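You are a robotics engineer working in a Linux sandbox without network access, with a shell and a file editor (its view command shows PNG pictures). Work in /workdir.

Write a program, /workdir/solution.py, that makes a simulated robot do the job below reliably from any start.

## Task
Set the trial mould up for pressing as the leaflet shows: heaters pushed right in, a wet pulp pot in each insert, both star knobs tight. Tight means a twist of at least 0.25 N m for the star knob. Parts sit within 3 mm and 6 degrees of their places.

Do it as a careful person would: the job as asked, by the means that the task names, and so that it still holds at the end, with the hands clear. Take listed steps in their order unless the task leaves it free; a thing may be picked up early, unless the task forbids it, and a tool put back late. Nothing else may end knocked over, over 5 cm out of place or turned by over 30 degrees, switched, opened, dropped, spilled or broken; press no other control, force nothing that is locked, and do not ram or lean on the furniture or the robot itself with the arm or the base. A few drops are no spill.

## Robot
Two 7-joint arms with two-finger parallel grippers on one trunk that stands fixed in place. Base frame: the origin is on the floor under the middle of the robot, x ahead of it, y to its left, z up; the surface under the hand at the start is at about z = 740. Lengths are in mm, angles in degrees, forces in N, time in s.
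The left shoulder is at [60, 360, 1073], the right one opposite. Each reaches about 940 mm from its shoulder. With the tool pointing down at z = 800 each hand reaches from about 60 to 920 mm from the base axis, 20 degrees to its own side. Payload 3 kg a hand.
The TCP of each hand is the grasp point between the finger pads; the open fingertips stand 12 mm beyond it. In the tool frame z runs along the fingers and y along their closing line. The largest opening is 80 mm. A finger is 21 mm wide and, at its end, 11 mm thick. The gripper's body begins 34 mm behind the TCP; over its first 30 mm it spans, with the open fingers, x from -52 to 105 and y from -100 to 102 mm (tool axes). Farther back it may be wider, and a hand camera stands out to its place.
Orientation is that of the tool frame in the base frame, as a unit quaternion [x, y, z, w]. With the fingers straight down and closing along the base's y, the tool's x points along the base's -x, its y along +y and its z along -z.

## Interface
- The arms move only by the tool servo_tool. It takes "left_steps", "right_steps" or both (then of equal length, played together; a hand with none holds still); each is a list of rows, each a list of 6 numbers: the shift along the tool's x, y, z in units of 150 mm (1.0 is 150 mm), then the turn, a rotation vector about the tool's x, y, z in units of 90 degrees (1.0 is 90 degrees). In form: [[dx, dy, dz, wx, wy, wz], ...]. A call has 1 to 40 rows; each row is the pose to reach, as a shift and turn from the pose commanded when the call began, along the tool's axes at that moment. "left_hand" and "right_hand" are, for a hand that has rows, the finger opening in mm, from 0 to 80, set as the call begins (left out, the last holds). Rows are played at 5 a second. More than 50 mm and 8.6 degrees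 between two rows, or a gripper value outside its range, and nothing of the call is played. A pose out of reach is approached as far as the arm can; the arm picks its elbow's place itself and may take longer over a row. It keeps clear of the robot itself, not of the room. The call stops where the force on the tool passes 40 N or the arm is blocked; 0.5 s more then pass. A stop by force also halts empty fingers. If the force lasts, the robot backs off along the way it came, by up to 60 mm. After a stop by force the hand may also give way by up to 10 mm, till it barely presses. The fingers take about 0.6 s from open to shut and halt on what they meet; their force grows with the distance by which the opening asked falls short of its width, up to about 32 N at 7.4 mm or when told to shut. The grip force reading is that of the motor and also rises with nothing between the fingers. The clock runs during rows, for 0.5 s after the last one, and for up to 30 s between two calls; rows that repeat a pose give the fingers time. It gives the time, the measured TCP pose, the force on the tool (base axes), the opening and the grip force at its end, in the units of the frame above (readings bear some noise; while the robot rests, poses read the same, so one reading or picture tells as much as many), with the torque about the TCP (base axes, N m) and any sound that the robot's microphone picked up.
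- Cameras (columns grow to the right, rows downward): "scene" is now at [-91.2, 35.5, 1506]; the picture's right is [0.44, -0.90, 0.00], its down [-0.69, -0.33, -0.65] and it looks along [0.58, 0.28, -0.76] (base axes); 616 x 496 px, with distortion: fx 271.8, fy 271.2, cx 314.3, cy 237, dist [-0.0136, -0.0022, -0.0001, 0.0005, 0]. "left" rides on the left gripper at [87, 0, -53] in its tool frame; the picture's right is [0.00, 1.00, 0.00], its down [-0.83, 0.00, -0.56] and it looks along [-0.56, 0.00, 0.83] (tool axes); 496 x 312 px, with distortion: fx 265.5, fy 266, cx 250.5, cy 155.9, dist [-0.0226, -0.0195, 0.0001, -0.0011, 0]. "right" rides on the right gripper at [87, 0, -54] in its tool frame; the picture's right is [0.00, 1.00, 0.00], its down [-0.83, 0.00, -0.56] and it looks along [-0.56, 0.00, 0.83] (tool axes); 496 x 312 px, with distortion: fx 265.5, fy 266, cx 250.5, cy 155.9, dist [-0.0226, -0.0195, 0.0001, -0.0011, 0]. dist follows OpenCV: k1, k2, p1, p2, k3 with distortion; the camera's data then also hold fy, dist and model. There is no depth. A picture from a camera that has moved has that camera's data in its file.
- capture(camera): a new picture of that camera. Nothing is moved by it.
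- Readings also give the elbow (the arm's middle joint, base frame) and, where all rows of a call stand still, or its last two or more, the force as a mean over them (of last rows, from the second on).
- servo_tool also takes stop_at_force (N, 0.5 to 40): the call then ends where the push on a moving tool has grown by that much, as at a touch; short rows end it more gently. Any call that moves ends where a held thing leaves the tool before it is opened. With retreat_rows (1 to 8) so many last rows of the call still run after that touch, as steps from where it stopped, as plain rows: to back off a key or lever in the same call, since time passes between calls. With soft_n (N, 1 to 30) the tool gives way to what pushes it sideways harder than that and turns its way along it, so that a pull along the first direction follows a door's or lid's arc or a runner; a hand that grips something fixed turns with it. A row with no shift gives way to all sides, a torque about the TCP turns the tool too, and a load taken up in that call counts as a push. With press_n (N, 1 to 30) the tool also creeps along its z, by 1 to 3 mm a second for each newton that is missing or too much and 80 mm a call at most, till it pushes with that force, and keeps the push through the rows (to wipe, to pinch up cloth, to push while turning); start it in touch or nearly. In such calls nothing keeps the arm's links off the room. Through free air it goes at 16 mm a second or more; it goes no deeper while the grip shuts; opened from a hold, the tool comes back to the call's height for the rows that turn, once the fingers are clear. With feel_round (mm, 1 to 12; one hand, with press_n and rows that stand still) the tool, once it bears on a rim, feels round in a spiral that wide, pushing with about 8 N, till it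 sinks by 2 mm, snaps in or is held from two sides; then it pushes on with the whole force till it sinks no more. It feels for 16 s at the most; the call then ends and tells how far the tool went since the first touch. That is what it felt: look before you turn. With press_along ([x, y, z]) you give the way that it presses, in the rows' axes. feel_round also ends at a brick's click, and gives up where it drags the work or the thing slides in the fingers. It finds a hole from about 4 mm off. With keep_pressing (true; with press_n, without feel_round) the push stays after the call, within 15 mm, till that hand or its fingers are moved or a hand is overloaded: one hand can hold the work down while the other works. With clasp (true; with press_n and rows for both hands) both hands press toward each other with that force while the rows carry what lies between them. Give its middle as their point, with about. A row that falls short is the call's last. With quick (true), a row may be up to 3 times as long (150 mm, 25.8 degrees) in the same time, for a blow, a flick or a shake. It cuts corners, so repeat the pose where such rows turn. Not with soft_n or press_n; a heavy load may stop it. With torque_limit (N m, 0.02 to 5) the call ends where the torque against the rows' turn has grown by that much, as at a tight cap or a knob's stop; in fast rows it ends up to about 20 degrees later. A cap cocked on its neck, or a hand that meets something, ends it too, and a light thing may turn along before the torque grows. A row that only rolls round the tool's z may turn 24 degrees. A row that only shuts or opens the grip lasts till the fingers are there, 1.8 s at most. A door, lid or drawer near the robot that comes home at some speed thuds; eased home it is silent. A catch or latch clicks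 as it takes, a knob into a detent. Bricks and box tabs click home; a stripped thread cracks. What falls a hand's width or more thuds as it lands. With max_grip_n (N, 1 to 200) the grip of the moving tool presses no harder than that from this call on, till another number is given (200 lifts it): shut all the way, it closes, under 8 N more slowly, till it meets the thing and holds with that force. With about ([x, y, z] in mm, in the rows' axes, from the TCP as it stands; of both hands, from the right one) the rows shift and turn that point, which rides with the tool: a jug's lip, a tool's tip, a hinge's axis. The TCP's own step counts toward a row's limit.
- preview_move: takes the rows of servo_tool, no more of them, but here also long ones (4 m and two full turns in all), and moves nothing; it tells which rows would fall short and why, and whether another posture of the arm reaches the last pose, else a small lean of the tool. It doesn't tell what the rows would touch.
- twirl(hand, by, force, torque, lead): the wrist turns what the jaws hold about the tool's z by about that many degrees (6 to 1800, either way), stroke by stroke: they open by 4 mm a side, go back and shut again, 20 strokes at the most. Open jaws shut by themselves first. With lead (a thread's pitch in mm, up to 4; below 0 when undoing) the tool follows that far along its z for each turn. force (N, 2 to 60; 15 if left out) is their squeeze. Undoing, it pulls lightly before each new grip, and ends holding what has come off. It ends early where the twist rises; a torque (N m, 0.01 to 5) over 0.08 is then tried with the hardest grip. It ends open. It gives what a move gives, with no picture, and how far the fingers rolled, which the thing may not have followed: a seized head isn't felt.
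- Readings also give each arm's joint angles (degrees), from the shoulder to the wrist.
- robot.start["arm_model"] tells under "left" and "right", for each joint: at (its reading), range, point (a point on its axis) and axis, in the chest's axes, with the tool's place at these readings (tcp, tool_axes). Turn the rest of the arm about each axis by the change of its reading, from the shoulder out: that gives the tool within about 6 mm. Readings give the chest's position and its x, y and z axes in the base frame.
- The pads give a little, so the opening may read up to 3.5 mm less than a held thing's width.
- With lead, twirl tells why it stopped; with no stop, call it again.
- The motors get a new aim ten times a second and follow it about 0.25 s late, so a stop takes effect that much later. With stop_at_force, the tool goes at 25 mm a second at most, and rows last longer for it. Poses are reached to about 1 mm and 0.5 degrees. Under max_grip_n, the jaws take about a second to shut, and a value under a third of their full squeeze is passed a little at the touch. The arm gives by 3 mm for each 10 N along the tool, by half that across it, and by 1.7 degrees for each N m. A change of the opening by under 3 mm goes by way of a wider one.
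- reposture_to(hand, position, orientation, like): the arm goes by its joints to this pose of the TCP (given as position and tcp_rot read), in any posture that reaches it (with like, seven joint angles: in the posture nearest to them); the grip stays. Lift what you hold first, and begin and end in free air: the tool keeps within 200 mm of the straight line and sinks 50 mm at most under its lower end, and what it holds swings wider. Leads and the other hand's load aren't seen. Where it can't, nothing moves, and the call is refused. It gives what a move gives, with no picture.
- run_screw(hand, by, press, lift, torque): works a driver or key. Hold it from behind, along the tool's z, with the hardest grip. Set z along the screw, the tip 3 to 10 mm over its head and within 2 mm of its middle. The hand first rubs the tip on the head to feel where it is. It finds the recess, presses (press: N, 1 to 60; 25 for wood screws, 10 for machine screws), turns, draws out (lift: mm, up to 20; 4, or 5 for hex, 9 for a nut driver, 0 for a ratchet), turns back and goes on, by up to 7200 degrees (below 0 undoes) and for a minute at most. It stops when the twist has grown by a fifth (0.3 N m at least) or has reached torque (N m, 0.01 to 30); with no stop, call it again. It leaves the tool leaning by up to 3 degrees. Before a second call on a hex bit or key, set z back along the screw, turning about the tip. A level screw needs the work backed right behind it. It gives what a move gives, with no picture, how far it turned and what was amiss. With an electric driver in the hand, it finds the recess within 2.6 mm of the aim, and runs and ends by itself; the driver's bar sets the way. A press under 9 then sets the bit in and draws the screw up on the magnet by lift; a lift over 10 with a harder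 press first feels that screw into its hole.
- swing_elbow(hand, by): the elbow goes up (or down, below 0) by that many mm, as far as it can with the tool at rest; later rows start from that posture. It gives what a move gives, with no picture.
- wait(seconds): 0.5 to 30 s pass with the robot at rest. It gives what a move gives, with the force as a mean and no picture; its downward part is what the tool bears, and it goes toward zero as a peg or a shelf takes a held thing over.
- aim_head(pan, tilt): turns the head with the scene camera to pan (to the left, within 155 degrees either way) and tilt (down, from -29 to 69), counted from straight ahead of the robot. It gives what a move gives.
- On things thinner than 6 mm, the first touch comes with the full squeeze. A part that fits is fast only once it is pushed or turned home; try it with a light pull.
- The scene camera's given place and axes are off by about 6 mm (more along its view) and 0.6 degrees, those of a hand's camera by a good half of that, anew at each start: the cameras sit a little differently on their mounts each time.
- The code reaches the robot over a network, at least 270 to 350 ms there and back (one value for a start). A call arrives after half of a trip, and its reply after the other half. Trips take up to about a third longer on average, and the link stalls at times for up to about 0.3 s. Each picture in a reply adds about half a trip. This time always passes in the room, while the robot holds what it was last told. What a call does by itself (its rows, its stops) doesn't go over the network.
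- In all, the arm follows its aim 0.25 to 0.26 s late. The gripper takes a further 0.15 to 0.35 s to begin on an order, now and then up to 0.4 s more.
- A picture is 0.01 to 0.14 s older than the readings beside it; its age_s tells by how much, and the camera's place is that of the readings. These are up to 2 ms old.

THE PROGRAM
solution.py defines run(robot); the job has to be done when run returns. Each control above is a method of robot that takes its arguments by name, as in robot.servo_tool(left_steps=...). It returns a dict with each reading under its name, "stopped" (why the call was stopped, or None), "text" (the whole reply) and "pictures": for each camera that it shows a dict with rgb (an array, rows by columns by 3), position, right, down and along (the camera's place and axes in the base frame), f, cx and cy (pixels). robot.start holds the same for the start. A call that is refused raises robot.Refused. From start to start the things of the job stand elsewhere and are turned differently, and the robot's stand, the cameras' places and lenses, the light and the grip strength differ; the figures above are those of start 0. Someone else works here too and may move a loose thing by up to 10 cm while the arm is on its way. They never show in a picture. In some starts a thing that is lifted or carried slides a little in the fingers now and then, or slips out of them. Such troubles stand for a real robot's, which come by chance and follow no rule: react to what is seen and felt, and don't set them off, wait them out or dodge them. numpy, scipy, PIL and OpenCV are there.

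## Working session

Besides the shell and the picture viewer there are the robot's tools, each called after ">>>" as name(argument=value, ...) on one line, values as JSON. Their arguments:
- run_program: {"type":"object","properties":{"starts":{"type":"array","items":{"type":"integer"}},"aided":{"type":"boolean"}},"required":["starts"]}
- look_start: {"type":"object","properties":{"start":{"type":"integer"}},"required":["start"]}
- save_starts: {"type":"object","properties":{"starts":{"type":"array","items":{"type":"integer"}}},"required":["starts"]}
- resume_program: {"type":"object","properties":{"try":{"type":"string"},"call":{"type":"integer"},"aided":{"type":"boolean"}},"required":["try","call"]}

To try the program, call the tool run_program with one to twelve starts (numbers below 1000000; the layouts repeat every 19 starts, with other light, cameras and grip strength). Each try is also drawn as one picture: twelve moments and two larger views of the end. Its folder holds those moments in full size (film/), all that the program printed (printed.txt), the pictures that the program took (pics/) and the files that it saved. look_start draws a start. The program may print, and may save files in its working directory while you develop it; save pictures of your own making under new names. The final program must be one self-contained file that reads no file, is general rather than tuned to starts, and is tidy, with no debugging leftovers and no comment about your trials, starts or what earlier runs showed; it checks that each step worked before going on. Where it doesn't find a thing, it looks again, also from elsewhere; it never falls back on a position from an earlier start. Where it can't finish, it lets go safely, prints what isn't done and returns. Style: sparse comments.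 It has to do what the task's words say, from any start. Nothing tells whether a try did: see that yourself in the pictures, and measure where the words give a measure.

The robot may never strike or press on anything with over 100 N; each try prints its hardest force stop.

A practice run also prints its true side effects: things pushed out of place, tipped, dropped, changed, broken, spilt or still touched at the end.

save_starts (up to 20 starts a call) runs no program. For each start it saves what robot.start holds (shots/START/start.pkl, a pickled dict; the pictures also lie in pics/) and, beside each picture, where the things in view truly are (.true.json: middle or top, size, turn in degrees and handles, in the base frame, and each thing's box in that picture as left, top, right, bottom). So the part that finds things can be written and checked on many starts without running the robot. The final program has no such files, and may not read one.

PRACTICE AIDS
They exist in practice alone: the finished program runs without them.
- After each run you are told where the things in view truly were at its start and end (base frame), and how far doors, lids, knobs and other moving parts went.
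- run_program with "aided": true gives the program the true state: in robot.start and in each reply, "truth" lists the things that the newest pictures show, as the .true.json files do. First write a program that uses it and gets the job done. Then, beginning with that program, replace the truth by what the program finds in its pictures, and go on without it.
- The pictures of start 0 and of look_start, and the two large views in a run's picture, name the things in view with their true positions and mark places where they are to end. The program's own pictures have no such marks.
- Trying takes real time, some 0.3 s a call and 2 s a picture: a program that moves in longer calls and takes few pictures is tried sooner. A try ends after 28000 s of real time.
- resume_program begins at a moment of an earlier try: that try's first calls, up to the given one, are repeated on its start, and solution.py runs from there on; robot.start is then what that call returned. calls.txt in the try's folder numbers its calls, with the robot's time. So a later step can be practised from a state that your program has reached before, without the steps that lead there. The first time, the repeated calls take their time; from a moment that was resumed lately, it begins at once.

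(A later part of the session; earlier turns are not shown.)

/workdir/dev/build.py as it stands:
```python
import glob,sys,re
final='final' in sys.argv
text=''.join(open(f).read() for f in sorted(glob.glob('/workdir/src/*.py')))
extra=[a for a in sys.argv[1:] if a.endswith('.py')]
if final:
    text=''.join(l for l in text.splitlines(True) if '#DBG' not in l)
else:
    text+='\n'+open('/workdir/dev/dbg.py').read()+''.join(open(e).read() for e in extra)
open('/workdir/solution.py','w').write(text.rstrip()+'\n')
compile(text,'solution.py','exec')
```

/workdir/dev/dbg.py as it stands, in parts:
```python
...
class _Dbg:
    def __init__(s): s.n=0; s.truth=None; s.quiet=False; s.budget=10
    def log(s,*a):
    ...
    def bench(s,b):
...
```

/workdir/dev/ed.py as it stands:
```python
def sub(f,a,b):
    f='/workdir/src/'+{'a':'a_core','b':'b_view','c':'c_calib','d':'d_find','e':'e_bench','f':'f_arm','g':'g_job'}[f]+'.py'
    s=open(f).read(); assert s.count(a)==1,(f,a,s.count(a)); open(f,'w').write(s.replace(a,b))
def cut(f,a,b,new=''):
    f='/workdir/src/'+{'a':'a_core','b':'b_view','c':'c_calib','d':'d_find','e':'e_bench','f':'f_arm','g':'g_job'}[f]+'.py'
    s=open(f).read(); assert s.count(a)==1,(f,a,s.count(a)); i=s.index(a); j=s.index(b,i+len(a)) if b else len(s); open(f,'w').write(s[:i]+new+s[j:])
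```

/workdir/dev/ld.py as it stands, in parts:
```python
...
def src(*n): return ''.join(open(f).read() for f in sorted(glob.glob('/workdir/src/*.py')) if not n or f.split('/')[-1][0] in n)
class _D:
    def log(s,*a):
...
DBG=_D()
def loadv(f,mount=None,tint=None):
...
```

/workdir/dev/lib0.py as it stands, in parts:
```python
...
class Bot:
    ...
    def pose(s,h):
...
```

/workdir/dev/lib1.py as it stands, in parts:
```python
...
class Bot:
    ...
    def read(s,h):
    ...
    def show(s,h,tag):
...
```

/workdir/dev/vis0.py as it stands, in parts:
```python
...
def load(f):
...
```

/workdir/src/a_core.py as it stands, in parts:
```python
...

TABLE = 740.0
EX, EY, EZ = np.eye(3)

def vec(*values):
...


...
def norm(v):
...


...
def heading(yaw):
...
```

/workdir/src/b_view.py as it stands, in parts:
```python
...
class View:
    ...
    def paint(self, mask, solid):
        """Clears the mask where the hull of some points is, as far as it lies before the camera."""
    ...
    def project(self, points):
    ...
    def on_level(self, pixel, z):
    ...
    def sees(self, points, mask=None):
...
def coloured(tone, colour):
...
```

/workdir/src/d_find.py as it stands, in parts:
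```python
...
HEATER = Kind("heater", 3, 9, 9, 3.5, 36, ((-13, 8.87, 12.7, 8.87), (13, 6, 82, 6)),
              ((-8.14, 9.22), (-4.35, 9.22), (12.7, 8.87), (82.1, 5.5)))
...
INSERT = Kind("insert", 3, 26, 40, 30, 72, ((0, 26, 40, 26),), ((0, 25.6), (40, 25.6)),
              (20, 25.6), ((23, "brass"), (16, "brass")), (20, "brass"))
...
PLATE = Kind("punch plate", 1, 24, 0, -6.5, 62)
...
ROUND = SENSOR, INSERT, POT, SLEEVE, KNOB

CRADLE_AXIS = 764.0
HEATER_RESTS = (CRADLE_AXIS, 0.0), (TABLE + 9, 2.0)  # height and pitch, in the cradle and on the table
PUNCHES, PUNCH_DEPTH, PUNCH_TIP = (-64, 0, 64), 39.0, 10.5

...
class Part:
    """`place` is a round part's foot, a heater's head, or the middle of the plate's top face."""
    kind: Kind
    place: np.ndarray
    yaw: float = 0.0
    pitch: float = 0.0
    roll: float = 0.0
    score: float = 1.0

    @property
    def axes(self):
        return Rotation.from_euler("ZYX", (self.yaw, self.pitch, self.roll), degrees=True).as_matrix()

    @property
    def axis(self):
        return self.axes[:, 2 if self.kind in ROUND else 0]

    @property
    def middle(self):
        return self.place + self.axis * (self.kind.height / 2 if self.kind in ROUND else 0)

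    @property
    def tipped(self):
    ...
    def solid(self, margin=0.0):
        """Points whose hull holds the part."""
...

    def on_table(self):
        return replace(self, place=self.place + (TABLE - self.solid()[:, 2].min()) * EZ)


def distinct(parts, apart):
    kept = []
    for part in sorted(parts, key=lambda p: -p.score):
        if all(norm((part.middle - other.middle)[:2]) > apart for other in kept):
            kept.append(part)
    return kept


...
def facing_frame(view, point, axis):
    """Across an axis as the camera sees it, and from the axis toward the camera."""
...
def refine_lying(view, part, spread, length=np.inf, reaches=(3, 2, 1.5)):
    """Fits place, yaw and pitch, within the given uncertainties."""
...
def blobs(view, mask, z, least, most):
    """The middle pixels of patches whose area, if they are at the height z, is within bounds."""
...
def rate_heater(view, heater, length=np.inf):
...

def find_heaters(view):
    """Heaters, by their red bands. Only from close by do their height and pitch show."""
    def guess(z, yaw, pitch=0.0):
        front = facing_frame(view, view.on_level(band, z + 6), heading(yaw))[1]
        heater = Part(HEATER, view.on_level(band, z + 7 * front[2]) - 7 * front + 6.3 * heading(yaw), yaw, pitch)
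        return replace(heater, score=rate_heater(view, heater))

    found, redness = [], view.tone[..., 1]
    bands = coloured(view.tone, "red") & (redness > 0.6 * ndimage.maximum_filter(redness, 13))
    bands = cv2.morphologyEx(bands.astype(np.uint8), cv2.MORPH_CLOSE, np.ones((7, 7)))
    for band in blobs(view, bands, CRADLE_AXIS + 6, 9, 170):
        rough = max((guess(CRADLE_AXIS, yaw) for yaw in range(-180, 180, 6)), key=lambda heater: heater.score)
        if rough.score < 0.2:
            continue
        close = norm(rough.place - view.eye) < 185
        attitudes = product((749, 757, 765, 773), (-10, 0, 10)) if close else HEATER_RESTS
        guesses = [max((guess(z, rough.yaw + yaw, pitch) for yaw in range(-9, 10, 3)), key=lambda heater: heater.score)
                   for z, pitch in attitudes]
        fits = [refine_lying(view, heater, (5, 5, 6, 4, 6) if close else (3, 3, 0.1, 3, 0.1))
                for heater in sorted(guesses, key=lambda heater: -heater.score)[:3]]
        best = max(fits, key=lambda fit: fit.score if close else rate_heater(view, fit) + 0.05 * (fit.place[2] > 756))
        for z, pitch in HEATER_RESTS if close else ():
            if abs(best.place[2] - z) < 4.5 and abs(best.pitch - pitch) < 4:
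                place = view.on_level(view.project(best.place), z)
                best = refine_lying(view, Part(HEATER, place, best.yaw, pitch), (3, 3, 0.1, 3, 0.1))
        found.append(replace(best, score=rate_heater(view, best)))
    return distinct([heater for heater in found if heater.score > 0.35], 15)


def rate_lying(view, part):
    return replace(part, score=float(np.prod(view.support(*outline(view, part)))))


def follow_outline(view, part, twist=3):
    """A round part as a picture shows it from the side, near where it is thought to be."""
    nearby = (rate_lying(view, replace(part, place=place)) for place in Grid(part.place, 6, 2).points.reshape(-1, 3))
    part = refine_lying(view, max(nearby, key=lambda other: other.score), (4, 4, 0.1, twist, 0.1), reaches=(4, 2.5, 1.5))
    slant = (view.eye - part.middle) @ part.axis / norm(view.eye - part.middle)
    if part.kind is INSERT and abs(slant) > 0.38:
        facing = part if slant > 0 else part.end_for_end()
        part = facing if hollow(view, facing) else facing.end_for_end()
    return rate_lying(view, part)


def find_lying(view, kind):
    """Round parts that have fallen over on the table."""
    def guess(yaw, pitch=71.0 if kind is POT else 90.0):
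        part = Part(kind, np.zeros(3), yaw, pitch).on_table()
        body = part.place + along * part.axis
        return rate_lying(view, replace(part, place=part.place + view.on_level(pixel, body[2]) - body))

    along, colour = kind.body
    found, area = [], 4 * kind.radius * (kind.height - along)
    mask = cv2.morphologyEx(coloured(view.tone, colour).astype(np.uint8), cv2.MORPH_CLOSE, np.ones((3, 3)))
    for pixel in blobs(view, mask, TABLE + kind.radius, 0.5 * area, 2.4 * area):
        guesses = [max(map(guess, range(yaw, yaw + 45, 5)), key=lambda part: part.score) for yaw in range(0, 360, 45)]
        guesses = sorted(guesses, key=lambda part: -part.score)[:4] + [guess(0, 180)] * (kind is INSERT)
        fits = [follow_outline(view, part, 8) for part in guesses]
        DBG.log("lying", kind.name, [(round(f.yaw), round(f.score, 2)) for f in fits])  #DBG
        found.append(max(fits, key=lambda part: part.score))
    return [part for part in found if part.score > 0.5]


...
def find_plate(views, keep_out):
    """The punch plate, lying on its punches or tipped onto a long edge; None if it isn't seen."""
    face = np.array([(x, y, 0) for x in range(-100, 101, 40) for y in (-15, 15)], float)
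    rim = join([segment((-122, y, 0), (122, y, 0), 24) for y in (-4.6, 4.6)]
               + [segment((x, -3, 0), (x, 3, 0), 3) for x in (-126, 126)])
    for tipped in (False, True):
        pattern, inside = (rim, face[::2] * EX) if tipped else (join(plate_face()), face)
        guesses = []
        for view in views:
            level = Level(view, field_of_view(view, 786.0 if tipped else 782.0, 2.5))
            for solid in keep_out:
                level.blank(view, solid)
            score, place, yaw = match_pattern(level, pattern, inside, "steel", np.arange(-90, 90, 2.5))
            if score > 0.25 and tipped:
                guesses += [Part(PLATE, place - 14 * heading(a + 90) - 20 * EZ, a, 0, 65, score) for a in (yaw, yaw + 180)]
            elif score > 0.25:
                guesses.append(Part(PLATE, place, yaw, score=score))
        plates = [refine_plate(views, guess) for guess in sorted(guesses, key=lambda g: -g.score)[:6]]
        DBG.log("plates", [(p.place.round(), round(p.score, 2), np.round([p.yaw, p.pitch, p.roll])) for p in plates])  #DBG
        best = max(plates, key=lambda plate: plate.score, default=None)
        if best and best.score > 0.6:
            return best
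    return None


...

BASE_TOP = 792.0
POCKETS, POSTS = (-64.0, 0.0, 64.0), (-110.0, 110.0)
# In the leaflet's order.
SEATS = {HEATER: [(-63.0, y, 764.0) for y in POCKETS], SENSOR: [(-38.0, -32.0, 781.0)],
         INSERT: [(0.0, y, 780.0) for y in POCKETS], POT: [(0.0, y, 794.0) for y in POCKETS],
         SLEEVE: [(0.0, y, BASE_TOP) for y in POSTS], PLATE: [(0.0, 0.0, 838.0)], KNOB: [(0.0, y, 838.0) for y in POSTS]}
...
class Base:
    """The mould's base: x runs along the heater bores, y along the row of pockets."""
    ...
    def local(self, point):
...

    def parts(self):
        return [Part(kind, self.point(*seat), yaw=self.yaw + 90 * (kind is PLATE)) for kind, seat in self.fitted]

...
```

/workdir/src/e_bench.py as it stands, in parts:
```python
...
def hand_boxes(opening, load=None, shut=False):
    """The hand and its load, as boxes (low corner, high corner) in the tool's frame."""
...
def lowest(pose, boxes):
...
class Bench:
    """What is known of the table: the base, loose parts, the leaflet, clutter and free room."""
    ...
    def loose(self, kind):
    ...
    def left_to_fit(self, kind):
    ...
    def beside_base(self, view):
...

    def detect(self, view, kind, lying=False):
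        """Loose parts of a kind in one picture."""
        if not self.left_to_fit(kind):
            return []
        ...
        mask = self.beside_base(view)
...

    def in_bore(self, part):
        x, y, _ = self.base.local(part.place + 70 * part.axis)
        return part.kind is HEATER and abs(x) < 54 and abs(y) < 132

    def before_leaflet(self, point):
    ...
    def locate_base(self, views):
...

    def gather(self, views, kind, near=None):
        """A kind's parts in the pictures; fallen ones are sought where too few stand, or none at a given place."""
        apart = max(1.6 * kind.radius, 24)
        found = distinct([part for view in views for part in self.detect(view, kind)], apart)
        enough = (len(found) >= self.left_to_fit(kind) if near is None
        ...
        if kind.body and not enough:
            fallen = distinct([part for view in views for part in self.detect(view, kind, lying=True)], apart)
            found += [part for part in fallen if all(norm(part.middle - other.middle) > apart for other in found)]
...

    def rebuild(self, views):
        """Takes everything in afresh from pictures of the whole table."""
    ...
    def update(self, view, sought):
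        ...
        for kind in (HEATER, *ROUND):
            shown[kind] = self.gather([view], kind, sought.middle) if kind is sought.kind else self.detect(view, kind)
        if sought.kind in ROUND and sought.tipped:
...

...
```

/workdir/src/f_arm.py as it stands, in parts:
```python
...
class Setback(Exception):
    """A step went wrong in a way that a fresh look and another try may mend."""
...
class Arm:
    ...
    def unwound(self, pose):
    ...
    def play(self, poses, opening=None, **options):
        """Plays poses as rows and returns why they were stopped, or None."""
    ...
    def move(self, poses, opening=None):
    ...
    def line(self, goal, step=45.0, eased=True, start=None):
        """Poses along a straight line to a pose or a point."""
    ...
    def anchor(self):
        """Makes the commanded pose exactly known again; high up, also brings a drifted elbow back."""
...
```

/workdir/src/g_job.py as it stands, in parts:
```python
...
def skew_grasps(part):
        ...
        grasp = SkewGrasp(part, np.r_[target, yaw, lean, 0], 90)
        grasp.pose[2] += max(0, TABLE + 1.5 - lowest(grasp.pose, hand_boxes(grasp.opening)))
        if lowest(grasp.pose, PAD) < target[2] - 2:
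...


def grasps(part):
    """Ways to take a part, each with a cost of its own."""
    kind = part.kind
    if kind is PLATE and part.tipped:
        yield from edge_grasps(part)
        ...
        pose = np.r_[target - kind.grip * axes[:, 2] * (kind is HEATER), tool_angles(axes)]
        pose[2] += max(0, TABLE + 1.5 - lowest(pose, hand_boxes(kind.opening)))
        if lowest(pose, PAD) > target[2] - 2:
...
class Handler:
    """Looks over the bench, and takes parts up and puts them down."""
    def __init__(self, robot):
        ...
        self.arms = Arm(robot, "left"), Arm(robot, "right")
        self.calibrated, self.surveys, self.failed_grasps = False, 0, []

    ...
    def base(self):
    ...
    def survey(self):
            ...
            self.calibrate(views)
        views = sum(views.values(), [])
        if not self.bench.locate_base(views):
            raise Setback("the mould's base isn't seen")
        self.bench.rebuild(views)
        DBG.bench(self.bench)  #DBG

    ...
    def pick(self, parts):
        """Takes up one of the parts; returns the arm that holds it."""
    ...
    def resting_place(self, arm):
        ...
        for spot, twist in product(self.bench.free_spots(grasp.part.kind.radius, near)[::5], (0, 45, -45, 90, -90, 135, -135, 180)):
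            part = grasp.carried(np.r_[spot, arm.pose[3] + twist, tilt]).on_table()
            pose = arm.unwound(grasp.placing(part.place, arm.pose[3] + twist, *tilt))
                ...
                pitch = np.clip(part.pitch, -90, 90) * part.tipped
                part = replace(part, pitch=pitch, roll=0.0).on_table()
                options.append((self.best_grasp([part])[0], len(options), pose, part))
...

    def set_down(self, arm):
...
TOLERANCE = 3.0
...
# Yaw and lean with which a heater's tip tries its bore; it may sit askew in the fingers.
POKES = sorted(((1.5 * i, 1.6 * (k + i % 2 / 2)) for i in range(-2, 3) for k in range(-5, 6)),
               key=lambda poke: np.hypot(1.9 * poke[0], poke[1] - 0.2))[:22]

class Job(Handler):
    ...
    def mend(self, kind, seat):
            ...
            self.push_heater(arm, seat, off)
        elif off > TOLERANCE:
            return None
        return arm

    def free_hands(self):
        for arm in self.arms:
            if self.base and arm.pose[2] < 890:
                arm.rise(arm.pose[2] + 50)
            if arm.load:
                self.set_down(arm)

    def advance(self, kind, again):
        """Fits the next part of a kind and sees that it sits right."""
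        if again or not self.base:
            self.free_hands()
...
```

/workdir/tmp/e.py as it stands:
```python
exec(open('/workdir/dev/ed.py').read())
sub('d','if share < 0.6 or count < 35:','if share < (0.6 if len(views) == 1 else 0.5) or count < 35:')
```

```bash
cd /workdir && cat > tmp/e1.py <<'EOF'
exec(open('/workdir/dev/ed.py').read())
sub('d','SENSOR: [(-38.0, -32.0, 781.0)]','SENSOR: [(-39.0, -32.0, 781.0)]')
sub('g','''POKES = sorted(((1.5 * i, 1.6 * (k + i % 2 / 2)) for i in range(-2, 3) for k in range(-5, 6)),
               key=lambda poke: np.hypot(1.9 * poke[0], poke[1] - 0.2))[:22]''','''POKES = sorted(((1.1 * i, 0.5 + 1.2 * (k + i % 2 / 2)) for i in range(-2, 3) for k in range(-4, 5)),
               key=lambda poke: np.hypot(1.5 * poke[0], poke[1] - 0.7))[:20]''')
sub('g','''            if off > TOLERANCE:
                if kind is HEATER and off < np.inf:''','''            if off > TOLERANCE * (1 if kind is HEATER else 2):
                if kind is HEATER and off < np.inf:''')
# floors
sub('a','TABLE = 740.0\n','TABLE, BASE_TOP = 740.0, 792.0\n')
sub('d','BASE_TOP = 792.0\n','')
sub('d','''CRADLE_AXIS = 764.0
HEATER_RESTS = (CRADLE_AXIS, 0.0), (TABLE + 9, 2.0)  # height and pitch, in the cradle and on the table
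''','''CRADLED, FALLEN = (24.0, 0.0), (9.0, 2.0)  # a heater's height and pitch
''')
sub('d','''    def on_table(self):
        return replace(self, place=self.place + (TABLE - self.solid()[:, 2].min()) * EZ)''','''    @property
    def floor(self):
        return BASE_TOP if self.solid()[:, 2].min() > BASE_TOP - 10 else TABLE

    def resting(self, floor=TABLE):
        return replace(self, place=self.place + (floor - self.solid()[:, 2].min()) * EZ)''')
cut('d','def find_heaters(view):','def rate_lying(','''def find_heaters(view, floor=TABLE):
    """Heaters, by their red bands. Only from close by do their height and pitch show."""
    def guess(yaw, height, pitch):
        z = floor + height
        front = facing_frame(view, view.on_level(band, z + 6), heading(yaw))[1]
        heater = Part(HEATER, view.on_level(band, z + 7 * front[2]) - 7 * front + 6.3 * heading(yaw), yaw, pitch)
        return replace(heater, score=rate_heater(view, heater))

    found, redness = [], view.tone[..., 1]
    bands = coloured(view.tone, "red") & (redness > 0.6 * ndimage.maximum_filter(redness, 13))
    bands = cv2.morphologyEx(bands.astype(np.uint8), cv2.MORPH_CLOSE, np.ones((7, 7)))
    rests = (CRADLED, FALLEN) if floor == TABLE else (FALLEN,)
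    for band in blobs(view, bands, floor + 30, 9, 170):
        rough = best_of(guess(yaw, *rests[0]) for yaw in range(-180, 180, 6))
        if rough.score < 0.2:
            continue
        close = norm(rough.place - view.eye) < 185
        guesses = [best_of(guess(rough.yaw + yaw, *attitude) for yaw in range(-9, 10, 3))
                   for attitude in (product((9, 17, 25, 33), (-10, 0, 10)) if close else rests)]
        if close:
            best = best_of(refine_lying(view, heater, (5, 5, 6, 4, 6)) for heater in ranked(guesses)[:3])
            for height, pitch in rests:
                if abs(best.place[2] - floor - height) < 4.5 and abs(best.pitch - pitch) < 4:
                    place = view.on_level(view.project(best.place), floor + height)
                    best = refine_lying(view, Part(HEATER, place, best.yaw, pitch), (3, 3, 0.1, 3, 0.1))
        else:
            fits = [refine_lying(view, heater, (3, 3, 0.1, 3, 0.1)) for heater in guesses]
            best = max(fits, key=lambda fit: rate_heater(view, fit) + 0.05 * (fit is fits[0]))
        found.append(replace(best, score=rate_heater(view, best)))
    return distinct([heater for heater in found if heater.score > 0.35], 15)


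''')
sub('d','''def distinct(parts, apart):
    kept = []
    for part in sorted(parts, key=lambda p: -p.score):''','''def ranked(parts):
    return sorted(parts, key=lambda part: -part.score)


def best_of(parts):
    return max(parts, key=lambda part: part.score, default=None)


def distinct(parts, apart):
    kept = []
    for part in ranked(parts):''')
sub('d','max(nearby, key=lambda other: other.score)','best_of(nearby)')
sub('d','''def find_lying(view, kind):
    """Round parts that have fallen over on the table."""''','''def find_lying(view, kind, floor=TABLE):
    """Round parts that have fallen over."""''')
sub('d','Part(kind, np.zeros(3), yaw, pitch).on_table()','Part(kind, np.zeros(3), yaw, pitch).resting(floor)')
sub('d','blobs(view, mask, TABLE + kind.radius,','blobs(view, mask, floor + kind.radius,')
sub('d','''[max(map(guess, range(yaw, yaw + 45, 5)), key=lambda part: part.score) for yaw in range(0, 360, 45)]
        guesses = sorted(guesses, key=lambda part: -part.score)[:4] + [guess(0, 180)] * (kind is INSERT)
        fits = [follow_outline(view, part, 8) for part in guesses]''','''ranked(best_of(map(guess, range(yaw, yaw + 45, 5))) for yaw in range(0, 360, 45))[:4]
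        fits = [follow_outline(view, part, 8) for part in guesses + [guess(0, 180)] * (kind is INSERT)]''')
sub('d','found.append(max(fits, key=lambda part: part.score))','found.append(best_of(fits))')
sub('d','sorted(guesses, key=lambda g: -g.score)[:6]','ranked(guesses)[:6]')
sub('d','max(plates, key=lambda plate: plate.score, default=None)','best_of(plates)')
sub('g','np.r_[spot, arm.pose[3] + twist, tilt]).on_table()','np.r_[spot, arm.pose[3] + twist, tilt]).resting()')
sub('g','roll=0.0).on_table()','roll=0.0).resting()')
sub('g','grasp.pose[2] += max(0, TABLE + 1.5 - lowest(grasp.pose','grasp.pose[2] += max(0, part.floor + 1.5 - lowest(grasp.pose')
sub('g','pose[2] += max(0, TABLE + 1.5 - lowest(pose,','pose[2] += max(0, floor + 1.5 - lowest(pose,')
sub('g','''    kind = part.kind
    if kind is PLATE and part.tipped:''','''    kind, floor = part.kind, part.floor
    if kind is PLATE and part.tipped:''')
cut('e','    def detect(self, view, kind, lying=False):','    def in_bore(','''    def detect(self, view, kind, floor=TABLE, lying=False):
        """Loose parts of a kind in one picture, on the table or on top of the base."""
        if not self.left_to_fit(kind):
            return []
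        found = find_heaters(view, floor) if kind is HEATER else (find_lying if lying else find_round)(view, kind, floor)
        if floor == TABLE:
            mask = self.beside_base(view)
            found = [part for part in found if not self.in_bore(part) and self.before_leaflet(part.place)]
        else:
            mask = view.clear.copy()
            for part in self.base.parts() + [part for part in self.parts if part.floor == TABLE]:
                if part.kind is kind:
                    view.paint(mask, part.solid())
            found = [part for part in found if self.base.underlies(part.middle + 30 * part.axis * (kind is HEATER))]
        return [part for part in found if view.sees((part.middle + kind.height / 2 * EZ)[None], mask)[0]]

''')
sub('e','''        x, y, _ = self.base.local(part.place + 70 * part.axis)
        return part.kind is HEATER and abs(x) < 54 and abs(y) < 132''','''        return part.kind is HEATER and self.base.underlies(part.place + 70 * part.axis)''')
sub('d','''    def parts(self):
        return [Part(kind, self.point''','''    def underlies(self, point):
        x, y, _ = self.local(point)
        return abs(x) < 54 and abs(y) < 132

    def parts(self):
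        return [Part(kind, self.point''')
sub('e','def gather(self, views, kind, near=None):','def gather(self, views, kind, floor=TABLE, near=None):')
sub('e','self.detect(view, kind)], apart)','self.detect(view, kind, floor)], apart)')
sub('e','self.detect(view, kind, lying=True)], apart)','self.detect(view, kind, floor, lying=True)], apart)')
sub('e','''            shown[kind] = self.gather([view], kind, sought.middle) if kind is sought.kind else self.detect(view, kind)''',
'''            shown[kind] = (self.gather([view], kind, sought.floor, sought.middle) if kind is sought.kind
                           else self.detect(view, kind))''')
sub('g','''        self.calibrated, self.surveys, self.failed_grasps = False, 0, []''','''        self.calibrated, self.surveys, self.views, self.failed_grasps = False, 0, [], []''')
sub('g','''        views = sum(views.values(), [])
        if not self.bench.locate_base(views):
            raise Setback("the mould's base isn't seen")
        self.bench.rebuild(views)''','''        self.views = sum(views.values(), [])
        if not self.bench.locate_base(self.views):
            raise Setback("the mould's base isn't seen")
        self.bench.rebuild(self.views)''')
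sub('g','''        elif off > TOLERANCE:
            return None
        return arm
''','''        elif off > TOLERANCE:
            self.clear_base()
            return None
        return arm

    def clear_base(self):
        """Seeks missing parts on top of the base, and takes them back to the table."""
        for kind in (HEATER, *ROUND):
            if len(self.bench.loose(kind)) < self.bench.left_to_fit(kind):
                for part in self.bench.gather(self.views, kind, BASE_TOP)[:1]:
                    DBG.log("stray", kind.name, part.place, part.yaw, part.pitch, part.score)  #DBG
                    self.bench.parts.append(part)
                    self.set_down(self.pick([part]))
''')
EOF
python3 tmp/e1.py; grep -n "on_table\|CRADLE_AXIS\|HEATER_RESTS" src/*.py; sed -i 's/s.budget=10/s.budget=24/' dev/dbg.py; python3 dev/build.py; cat > tmp/t11.py <<'EOF'
import sys
exec(open('/workdir/dev/ld.py').read()); exec(src())
np.set_printoptions(precision=1,suppress=True,linewidth=200)
# stray search on logged surveys: run first_view n_fitted kinds...
run,first,nf=sys.argv[1],int(sys.argv[2]),int(sys.argv[3])
V=[loadv(f'/workdir/runs/{run}/v{n:03d}.pkl') for n in range(first,first+12)]
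L=[l for l in open(f'/workdir/runs/{run}/log.txt') if l.startswith('BENCH')][-1]
b=Bench(); b.base=Base(vec(*L[7:].split(']')[0].split()),0); b.base.fitted=[(k,s) for k in SEATS for s in SEATS[k]][:nf]
print(b.locate_base(V)); b.rebuild(V); print([(p.kind.name,p.place) for p in b.parts])
for kind in (HEATER,*ROUND):
    t=time.time(); g=b.gather(V,kind,BASE_TOP); print(kind.name,len(b.loose(kind)),b.left_to_fit(kind),[(p.place,round(p.yaw),round(p.pitch),round(p.score,2)) for p in g],round(time.time()-t,1))
EOF
grep -n "P v0[67][0-9]" runs/050_start88/log.txt | sed -n 6,22p | cut -c1-40; python3 tmp/t11.py 050_start88 67 6
```

```text
353:  P v065 insert [556.0, 311.0, 805.0
357:  P v066
365:  P v067
367:  P v068
369:  P v069 heater [527.0, 250.0, 764.0
371:  P v070
373:  P v071
375:  P v072
377:  P v073 e rest [620.0, 550.0, 758.0
379:  P v074
381:  P v075 lp pot [476.0, 558.0, 756.0
383:  P v076
385:  P v077
387:  P v078
406:  P v079 heater [527.0, 314.0, 764.0
True
[('pot', array([480.6, 468. , 740. ])), ('pot', array([507.6, 639. , 740. ])), ('pot', array([476.1, 558. , 740. ])), ('sleeve', array([572.8, -32.3, 740. ])), ('sleeve', array([652.4, 153.9, 740. ])), ('star knob', array([ 539.5, -196. ,  740. ])), ('star knob', array([776.8, -86.3, 740. ])), ('punch plate', array([686.9, 422.1, 779.2]))]
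heater 0 0 [] 0.0
sensor 0 0 [] 0.0
insert 0 1 [(array([557.4, 305.9, 792. ]), 0, 0, 0.98)] 1.1
pot 3 3 [] 48.6
sleeve 2 2 [] 22.5
star knob 2 2 [] 2.1
```

```bash
cd /workdir && cat > dev/ex30.py <<'EOF'

import os, sys
_rng=np.random.default_rng(int(abs(hash(os.getcwd()))%1000) if False else None)
_DROPS=set(_rng.choice([3,4,5,6,7,8,9,10,11,13,14],4,replace=False).tolist())
_travel=Handler.travel
def _t(self,arm,pose,opening=None):
    n=len(self.base.fitted) if self.base else -1
    if arm.load and n in _DROPS and sys._getframe(1).f_code.co_name=='present':
        _DROPS.discard(n)
        arm.anchor(); pose=arm.unwound(pose)
        boxes = hand_boxes(arm.width, arm.load.solid, shut=True)
        route = self.bench.route(arm.pose, pose, boxes, 18)
        over=[i for i,p in enumerate(route) if abs(self.base.local(p[:3])[0])<58 and abs(self.base.local(p[:3])[1])<136]
        k=over[int(_rng.integers(0,min(len(over),5)))]
        arm.move(arm.line(route[0], 25) + list(route[1:k+1]))
        kind,arm.load=arm.load.part.kind,None
        print('DROP',kind.name,self.base.local(arm.position).round())
        arm.play([route[min(k+i,len(route)-1)] for i in (0,1,2)],80)
        raise Setback('dropped on purpose')
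    return _travel(self,arm,pose,opening)
Handler.travel=_t
EOF
python3 dev/build.py dev/ex30.py; cp -r src old/src_053
```

```text
(no output)
```

>>> run_program(starts=[102,103,107,113], aided=true)

```text
start 102: the program ran to its end; ended at 2071 s after 696 calls; force stops 0; side effects: none; picture: runs/053_start102/film.png
truly, at the start (base frame, mm): cartridge heater middle [416.0, -25.0, 764.0], turned -94.0 degrees; cavity insert middle [366.0, 368.0, 760.0], turned -52.0 degrees; wet pulp pot middle [482.0, 402.0, 756.0], turned -38.0 degrees; cartridge heater middle [412.0, -83.0, 764.0], turned -94.0 degrees; cavity insert middle [317.0, 496.0, 760.0], turned 169.0 degrees; wet pulp pot middle [484.0, 518.0, 756.0], turned -130.0 degrees; cartridge heater middle [408.0, -141.0, 764.0], turned -94.0 degrees; cavity insert middle [328.0, 665.0, 760.0], turned 110.0 degrees; wet pulp pot middle [455.0, 651.0, 756.0], turned 34.0 degrees; heat sensor middle [518.0, -148.0, 759.0], turned -56.0 degrees; punch plate middle [648.0, 469.0, 760.0], turned -90.0 degrees; stop sleeve middle [354.0, 213.0, 758.0], turned 177.0 degrees; stop sleeve middle [318.0, 49.0, 758.0], turned 36.0 degrees; star knob middle [464.0, -240.0, 749.0], turned 122.0 degrees; star knob middle [574.0, -266.0, 749.0], turned -178.0 degrees; mould base middle [505.0, 200.0, 794.0], turned -90.0 degrees
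truly, at the end (base frame, mm): cartridge heater middle [477.0, 200.0, 764.0], turned -90.0 degrees; cavity insert middle [505.0, 200.0, 800.0], turned -62.0 degrees; wet pulp pot middle [505.0, 136.0, 810.0], turned -38.0 degrees; cartridge heater middle [477.0, 136.0, 764.0], turned -90.0 degrees; cavity insert middle [505.0, 264.0, 800.0], turned -171.0 degrees; wet pulp pot middle [504.0, 264.0, 810.0], turned -90.0 degrees; cartridge heater middle [477.0, 264.0, 764.0], turned -90.0 degrees; cavity insert middle [505.0, 136.0, 800.0], turned 130.0 degrees; wet pulp pot middle [504.0, 199.0, 810.0], turned 35.0 degrees; heat sensor middle [466.0, 169.0, 800.0], turned -56.0 degrees; punch plate middle [505.0, 200.0, 818.0], turned -90.0 degrees; stop sleeve middle [505.0, 91.0, 810.0], turned -103.0 degrees; stop sleeve middle [504.0, 310.0, 810.0], turned 49.0 degrees; star knob middle [505.0, 310.0, 846.0], turned 110.0 degrees; star knob middle [505.0, 90.0, 846.0], turned -170.0 degrees; white plate rest middle [570.0, 500.0, 758.0], turned -90.0 degrees
DROP insert [-33.  35. 889.]
296 SB dropped on purpose
516 SB grasp failed
532 SB grasp failed
551 SB grasp failed
569 SB grasp failed
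575 SB the left arm stopped: it fell short
673 SB the insert slipped from the fingers
766 SB the insert slipped from the fingers
968 SB the pot slipped from the fingers
1061 SB the pot slipped from the fingers
DROP sleeve [ -34. -117.  877.]
1194 SB dropped on purpose
DROP sleeve [  0. 111. 900.]
1487 SB dropped on purpose
The mould is set up for pressing.

start 103: the program ran to its end; ended at 1151 s after 400 calls; force stops 0; side effects: mo pot0 on the floor; picture: runs/053_start103/film.png
truly, at the start (base frame, mm): cartridge heater middle [395.0, -107.0, 764.0], turned -89.0 degrees; cavity insert middle [354.0, 228.0, 760.0], turned 20.0 degrees; wet pulp pot middle [486.0, 284.0, 756.0], turned 177.0 degrees; cartridge heater middle [396.0, -165.0, 764.0], turned -89.0 degrees; cavity insert middle [323.0, 374.0, 760.0], turned 86.0 degrees; wet pulp pot middle [396.0, 370.0, 756.0], turned -96.0 degrees; cartridge heater middle [397.0, -223.0, 764.0], turned -89.0 degrees; cavity insert middle [392.0, 568.0, 760.0], turned -122.0 degrees; wet pulp pot middle [393.0, 453.0, 756.0], turned -107.0 degrees; heat sensor middle [482.0, -229.0, 759.0], turned -40.0 degrees; punch plate middle [614.0, 397.0, 763.0], turned -70.0 degrees; stop sleeve middle [543.0, -73.0, 758.0], turned -59.0 degrees; stop sleeve middle [360.0, 118.0, 758.0], turned -41.0 degrees; star knob middle [533.0, -320.0, 749.0], turned -107.0 degrees; star knob middle [620.0, -208.0, 749.0], turned 94.0 degrees; white sensor block middle [395.0, -310.0, 749.0], turned -90.0 degrees
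truly, at the end (base frame, mm): cartridge heater middle [477.0, 164.0, 764.0], turned -90.0 degrees; cavity insert middle [505.0, 164.0, 800.0], turned 109.0 degrees; cartridge heater middle [477.0, 100.0, 764.0], turned -90.0 degrees; cavity insert middle [505.0, 99.0, 800.0], turned 46.0 degrees; wet pulp pot middle [505.0, 35.0, 810.0], turned -96.0 degrees; cartridge heater middle [477.0, 36.0, 764.0], turned -90.0 degrees; cavity insert middle [505.0, 36.0, 800.0], turned -124.0 degrees; wet pulp pot middle [504.0, 99.0, 810.0], turned -107.0 degrees; heat sensor middle [466.0, 69.0, 800.0], turned -110.0 degrees; punch plate middle [614.0, 397.0, 763.0], turned -70.0 degrees; stop sleeve middle [543.0, -73.0, 758.0], turned -59.0 degrees; stop sleeve middle [617.0, 111.0, 758.0], turned 138.0 degrees; star knob middle [533.0, -320.0, 749.0], turned -107.0 degrees; star knob middle [620.0, -208.0, 749.0], turned 94.0 degrees; white sensor block middle [395.0, -310.0, 749.0], turned -90.0 degrees; white plate rest middle [574.0, 413.0, 758.0], turned -91.0 degrees
DROP pot [ -5.  99. 889.]
593 SB dropped on purpose
677 SB no pot is seen
784 SB no pot is seen
894 SB no pot is seen
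1008 SB no pot is seen
1116 SB no pot is seen
Stopped, as no pot is seen. Not fitted: pot, sleeve, sleeve, punch plate, star knob, star knob.

start 107: the program ran to its end; ended at 2426 s after 704 calls; force stops 0; side effects: none; picture: runs/053_start107/film.png
truly, at the start (base frame, mm): cartridge heater middle [457.0, 25.0, 764.0], turned -86.0 degrees; cavity insert middle [402.0, 384.0, 760.0], turned 66.0 degrees; wet pulp pot middle [480.0, 469.0, 756.0], turned 99.0 degrees; cartridge heater middle [461.0, -33.0, 764.0], turned -86.0 degrees; cavity insert middle [377.0, 497.0, 760.0], turned -82.0 degrees; wet pulp pot middle [476.0, 558.0, 756.0], turned 61.0 degrees; cartridge heater middle [466.0, -91.0, 764.0], turned -86.0 degrees; cavity insert middle [366.0, 663.0, 760.0], turned -80.0 degrees; wet pulp pot middle [508.0, 640.0, 756.0], turned -101.0 degrees; heat sensor middle [441.0, 112.0, 759.0], turned -31.0 degrees; punch plate middle [687.0, 422.0, 760.0], turned 79.0 degrees; stop sleeve middle [653.0, 154.0, 758.0], turned 81.0 degrees; stop sleeve middle [575.0, -31.0, 758.0], turned -35.0 degrees; star knob middle [549.0, -162.0, 749.0], turned 9.0 degrees; star knob middle [779.0, -86.0, 749.0], turned 135.0 degrees; mould base middle [555.0, 250.0, 794.0], turned -90.0 degrees
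truly, at the end (base frame, mm): cartridge heater middle [526.0, 250.0, 764.0], turned -90.0 degrees; cavity insert middle [554.0, 314.0, 800.0], turned -146.0 degrees; wet pulp pot middle [555.0, 186.0, 810.0], turned 101.0 degrees; cartridge heater middle [526.0, 186.0, 764.0], turned -90.0 degrees; cavity insert middle [554.0, 186.0, 800.0], turned -37.0 degrees; wet pulp pot middle [554.0, 314.0, 810.0], turned 61.0 degrees; cartridge heater middle [527.0, 314.0, 764.0], turned -90.0 degrees; cavity insert middle [555.0, 250.0, 800.0], turned -79.0 degrees; wet pulp pot middle [555.0, 249.0, 810.0], turned -102.0 degrees; heat sensor middle [515.0, 218.0, 800.0], turned -111.0 degrees; punch plate middle [554.0, 250.0, 818.0], turned 90.0 degrees; stop sleeve middle [555.0, 360.0, 810.0], turned 144.0 degrees; stop sleeve middle [554.0, 140.0, 810.0], turned -36.0 degrees; star knob middle [554.0, 140.0, 846.0], turned 22.0 degrees; star knob middle [555.0, 360.0, 846.0], turned -11.0 degrees; white plate rest middle [619.0, 550.0, 758.0], turned -90.0 degrees
DROP insert [-18. -32. 868.]
301 SB dropped on purpose
DROP insert [ 42. -52. 875.]
600 SB dropped on purpose
869 SB the insert can't be brought to its seat
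DROP pot [-30. 120. 890.]
1037 SB dropped on purpose
1170 SB the pot isn't where it was
1397 SB grasp failed
1408 SB grasp failed
1419 SB grasp failed
1430 SB grasp failed
DROP star knob [   0. -110.  900.]
1522 SB dropped on purpose
2334 SB the star knob doesn't get tight
The mould is set up for pressing.

start 113: the program ran to its end; ended at 871 s after 333 calls; force stops 0; side effects: none; picture: runs/053_start113/film.png
truly, at the start (base frame, mm): cartridge heater middle [495.0, 45.0, 764.0], turned -68.0 degrees; cavity insert middle [411.0, 434.0, 760.0], turned -1.0 degrees; wet pulp pot middle [510.0, 429.0, 756.0], turned -120.0 degrees; cartridge heater middle [516.0, -9.0, 764.0], turned -68.0 degrees; cavity insert middle [398.0, 513.0, 760.0], turned -28.0 degrees; wet pulp pot middle [501.0, 549.0, 756.0], turned -99.0 degrees; cartridge heater middle [538.0, -63.0, 764.0], turned -68.0 degrees; cavity insert middle [383.0, 669.0, 760.0], turned 38.0 degrees; wet pulp pot middle [506.0, 689.0, 756.0], turned -164.0 degrees; heat sensor middle [456.0, 131.0, 759.0], turned -162.0 degrees; punch plate middle [685.0, 612.0, 765.0], turned 43.0 degrees; stop sleeve middle [670.0, 227.0, 758.0], turned 4.0 degrees; stop sleeve middle [655.0, -118.0, 758.0], turned -177.0 degrees; star knob middle [521.0, -164.0, 749.0], turned 146.0 degrees; star knob middle [715.0, -193.0, 749.0], turned -29.0 degrees; mould base middle [555.0, 250.0, 794.0], turned -90.0 degrees
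truly, at the end (base frame, mm): cartridge heater middle [527.0, 314.0, 764.0], turned -90.0 degrees; cavity insert middle [411.0, 434.0, 760.0], turned -1.0 degrees; wet pulp pot middle [510.0, 429.0, 756.0], turned -120.0 degrees; cartridge heater middle [527.0, 250.0, 764.0], turned -90.0 degrees; cavity insert middle [398.0, 513.0, 760.0], turned -28.0 degrees; wet pulp pot middle [501.0, 549.0, 756.0], turned -99.0 degrees; cartridge heater middle [527.0, 186.0, 764.0], turned -90.0 degrees; cavity insert middle [383.0, 669.0, 760.0], turned 38.0 degrees; wet pulp pot middle [506.0, 689.0, 756.0], turned -164.0 degrees; heat sensor middle [618.0, 154.0, 759.0], turned 52.0 degrees; punch plate middle [685.0, 612.0, 765.0], turned 43.0 degrees; stop sleeve middle [670.0, 227.0, 758.0], turned 4.0 degrees; stop sleeve middle [655.0, -118.0, 758.0], turned -177.0 degrees; star knob middle [521.0, -164.0, 749.0], turned 146.0 degrees; star knob middle [715.0, -193.0, 749.0], turned -29.0 degrees; white plate rest middle [661.0, 577.0, 758.0], turned -101.0 degrees
DROP sensor [ 53. -96. 833.]
333 SB dropped on purpose
436 SB the sensor isn't where it was
540 SB the sensor isn't where it was
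648 SB the sensor isn't where it was
756 SB the sensor isn't where it was
860 SB the sensor isn't where it was
Stopped, as the sensor isn't where it was. Not fitted: sensor, insert, insert, insert, pot, pot, pot, sleeve, sleeve, punch plate, star knob, star knob.
```

```bash
cd /workdir; wc -l src/*.py dev/dbg.py; cat src/a_core.py
```

```text
   88 src/a_core.py
  221 src/b_view.py
   56 src/c_calib.py
  461 src/d_find.py
  229 src/e_bench.py
  293 src/f_arm.py
  553 src/g_job.py
   24 dev/dbg.py
 1925 total
"""Sets the trial mould up for pressing, in the leaflet's order: heaters, sensor,
inserts, pots, stop sleeves, punch plate, star knobs. Millimetres and degrees."""
import re
from dataclasses import dataclass, replace
from itertools import product

import cv2
import numpy as np
from scipy import ndimage
from scipy.optimize import least_squares
from scipy.spatial.transform import Rotation

TABLE, BASE_TOP = 740.0, 792.0
EX, EY, EZ = np.eye(3)


def vec(*values):
    return np.array(values, float)


def at_height(point, z):
    return vec(point[0], point[1], z)


def norm(v):
    return float(np.linalg.norm(v))


def wrap(angle, period=360.0):
    return (angle + period / 2) % period - period / 2


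def turn(rotvec):
    return Rotation.from_rotvec(rotvec, degrees=True).as_matrix()


def rotvec(matrix):
    return Rotation.from_matrix(matrix).as_rotvec(degrees=True)


def heading(yaw):
    return vec(np.cos(np.radians(yaw)), np.sin(np.radians(yaw)), 0)


def bearing(v):
    return float(np.degrees(np.arctan2(v[1], v[0])))


def tool_axes(yaw, lean=0.0, roll=0.0):
    """Fingers down with the camera looking toward `yaw`; a lean tips them that way, a roll to its left."""
    return Rotation.from_euler("ZXY", (yaw, roll, -lean), degrees=True).as_matrix() * (-1, 1, -1)


def tool_angles(axes):
    yaw, roll, pitch = Rotation.from_matrix(axes * (-1, 1, -1)).as_euler("ZXY", degrees=True)
    return vec(yaw, -pitch, roll)


def shifted(pose, shift):
    """A pose is x, y, z, yaw, lean and roll."""
    return np.r_[pose[:3] + shift, pose[3:]]


def circle(centre, radius, n, u=EX, v=EY):
    """Points on a circle, and their tangents."""
    a = np.arange(n)[:, None] * 2 * np.pi / n
    return centre + radius * (np.cos(a) * u + np.sin(a) * v), np.cos(a) * v - np.sin(a) * u


def segment(a, b, n):
    a, b = vec(*a), vec(*b)
    return a + (np.arange(n)[:, None] + 0.5) / n * (b - a), np.tile((b - a) / norm(b - a), (n, 1))


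def join(curves):
    return np.vstack([c[0] for c in curves]), np.vstack([c[1] for c in curves])


def corners(low, high):
    return np.array([(x, y, z) for x in (low[0], high[0]) for y in (low[1], high[1])
                     for z in (low[2], high[2])], float)


def drum(foot, radius, height):
    ring = circle(foot, radius, 16)[0]
    return np.vstack([ring, ring + height * EZ])
```

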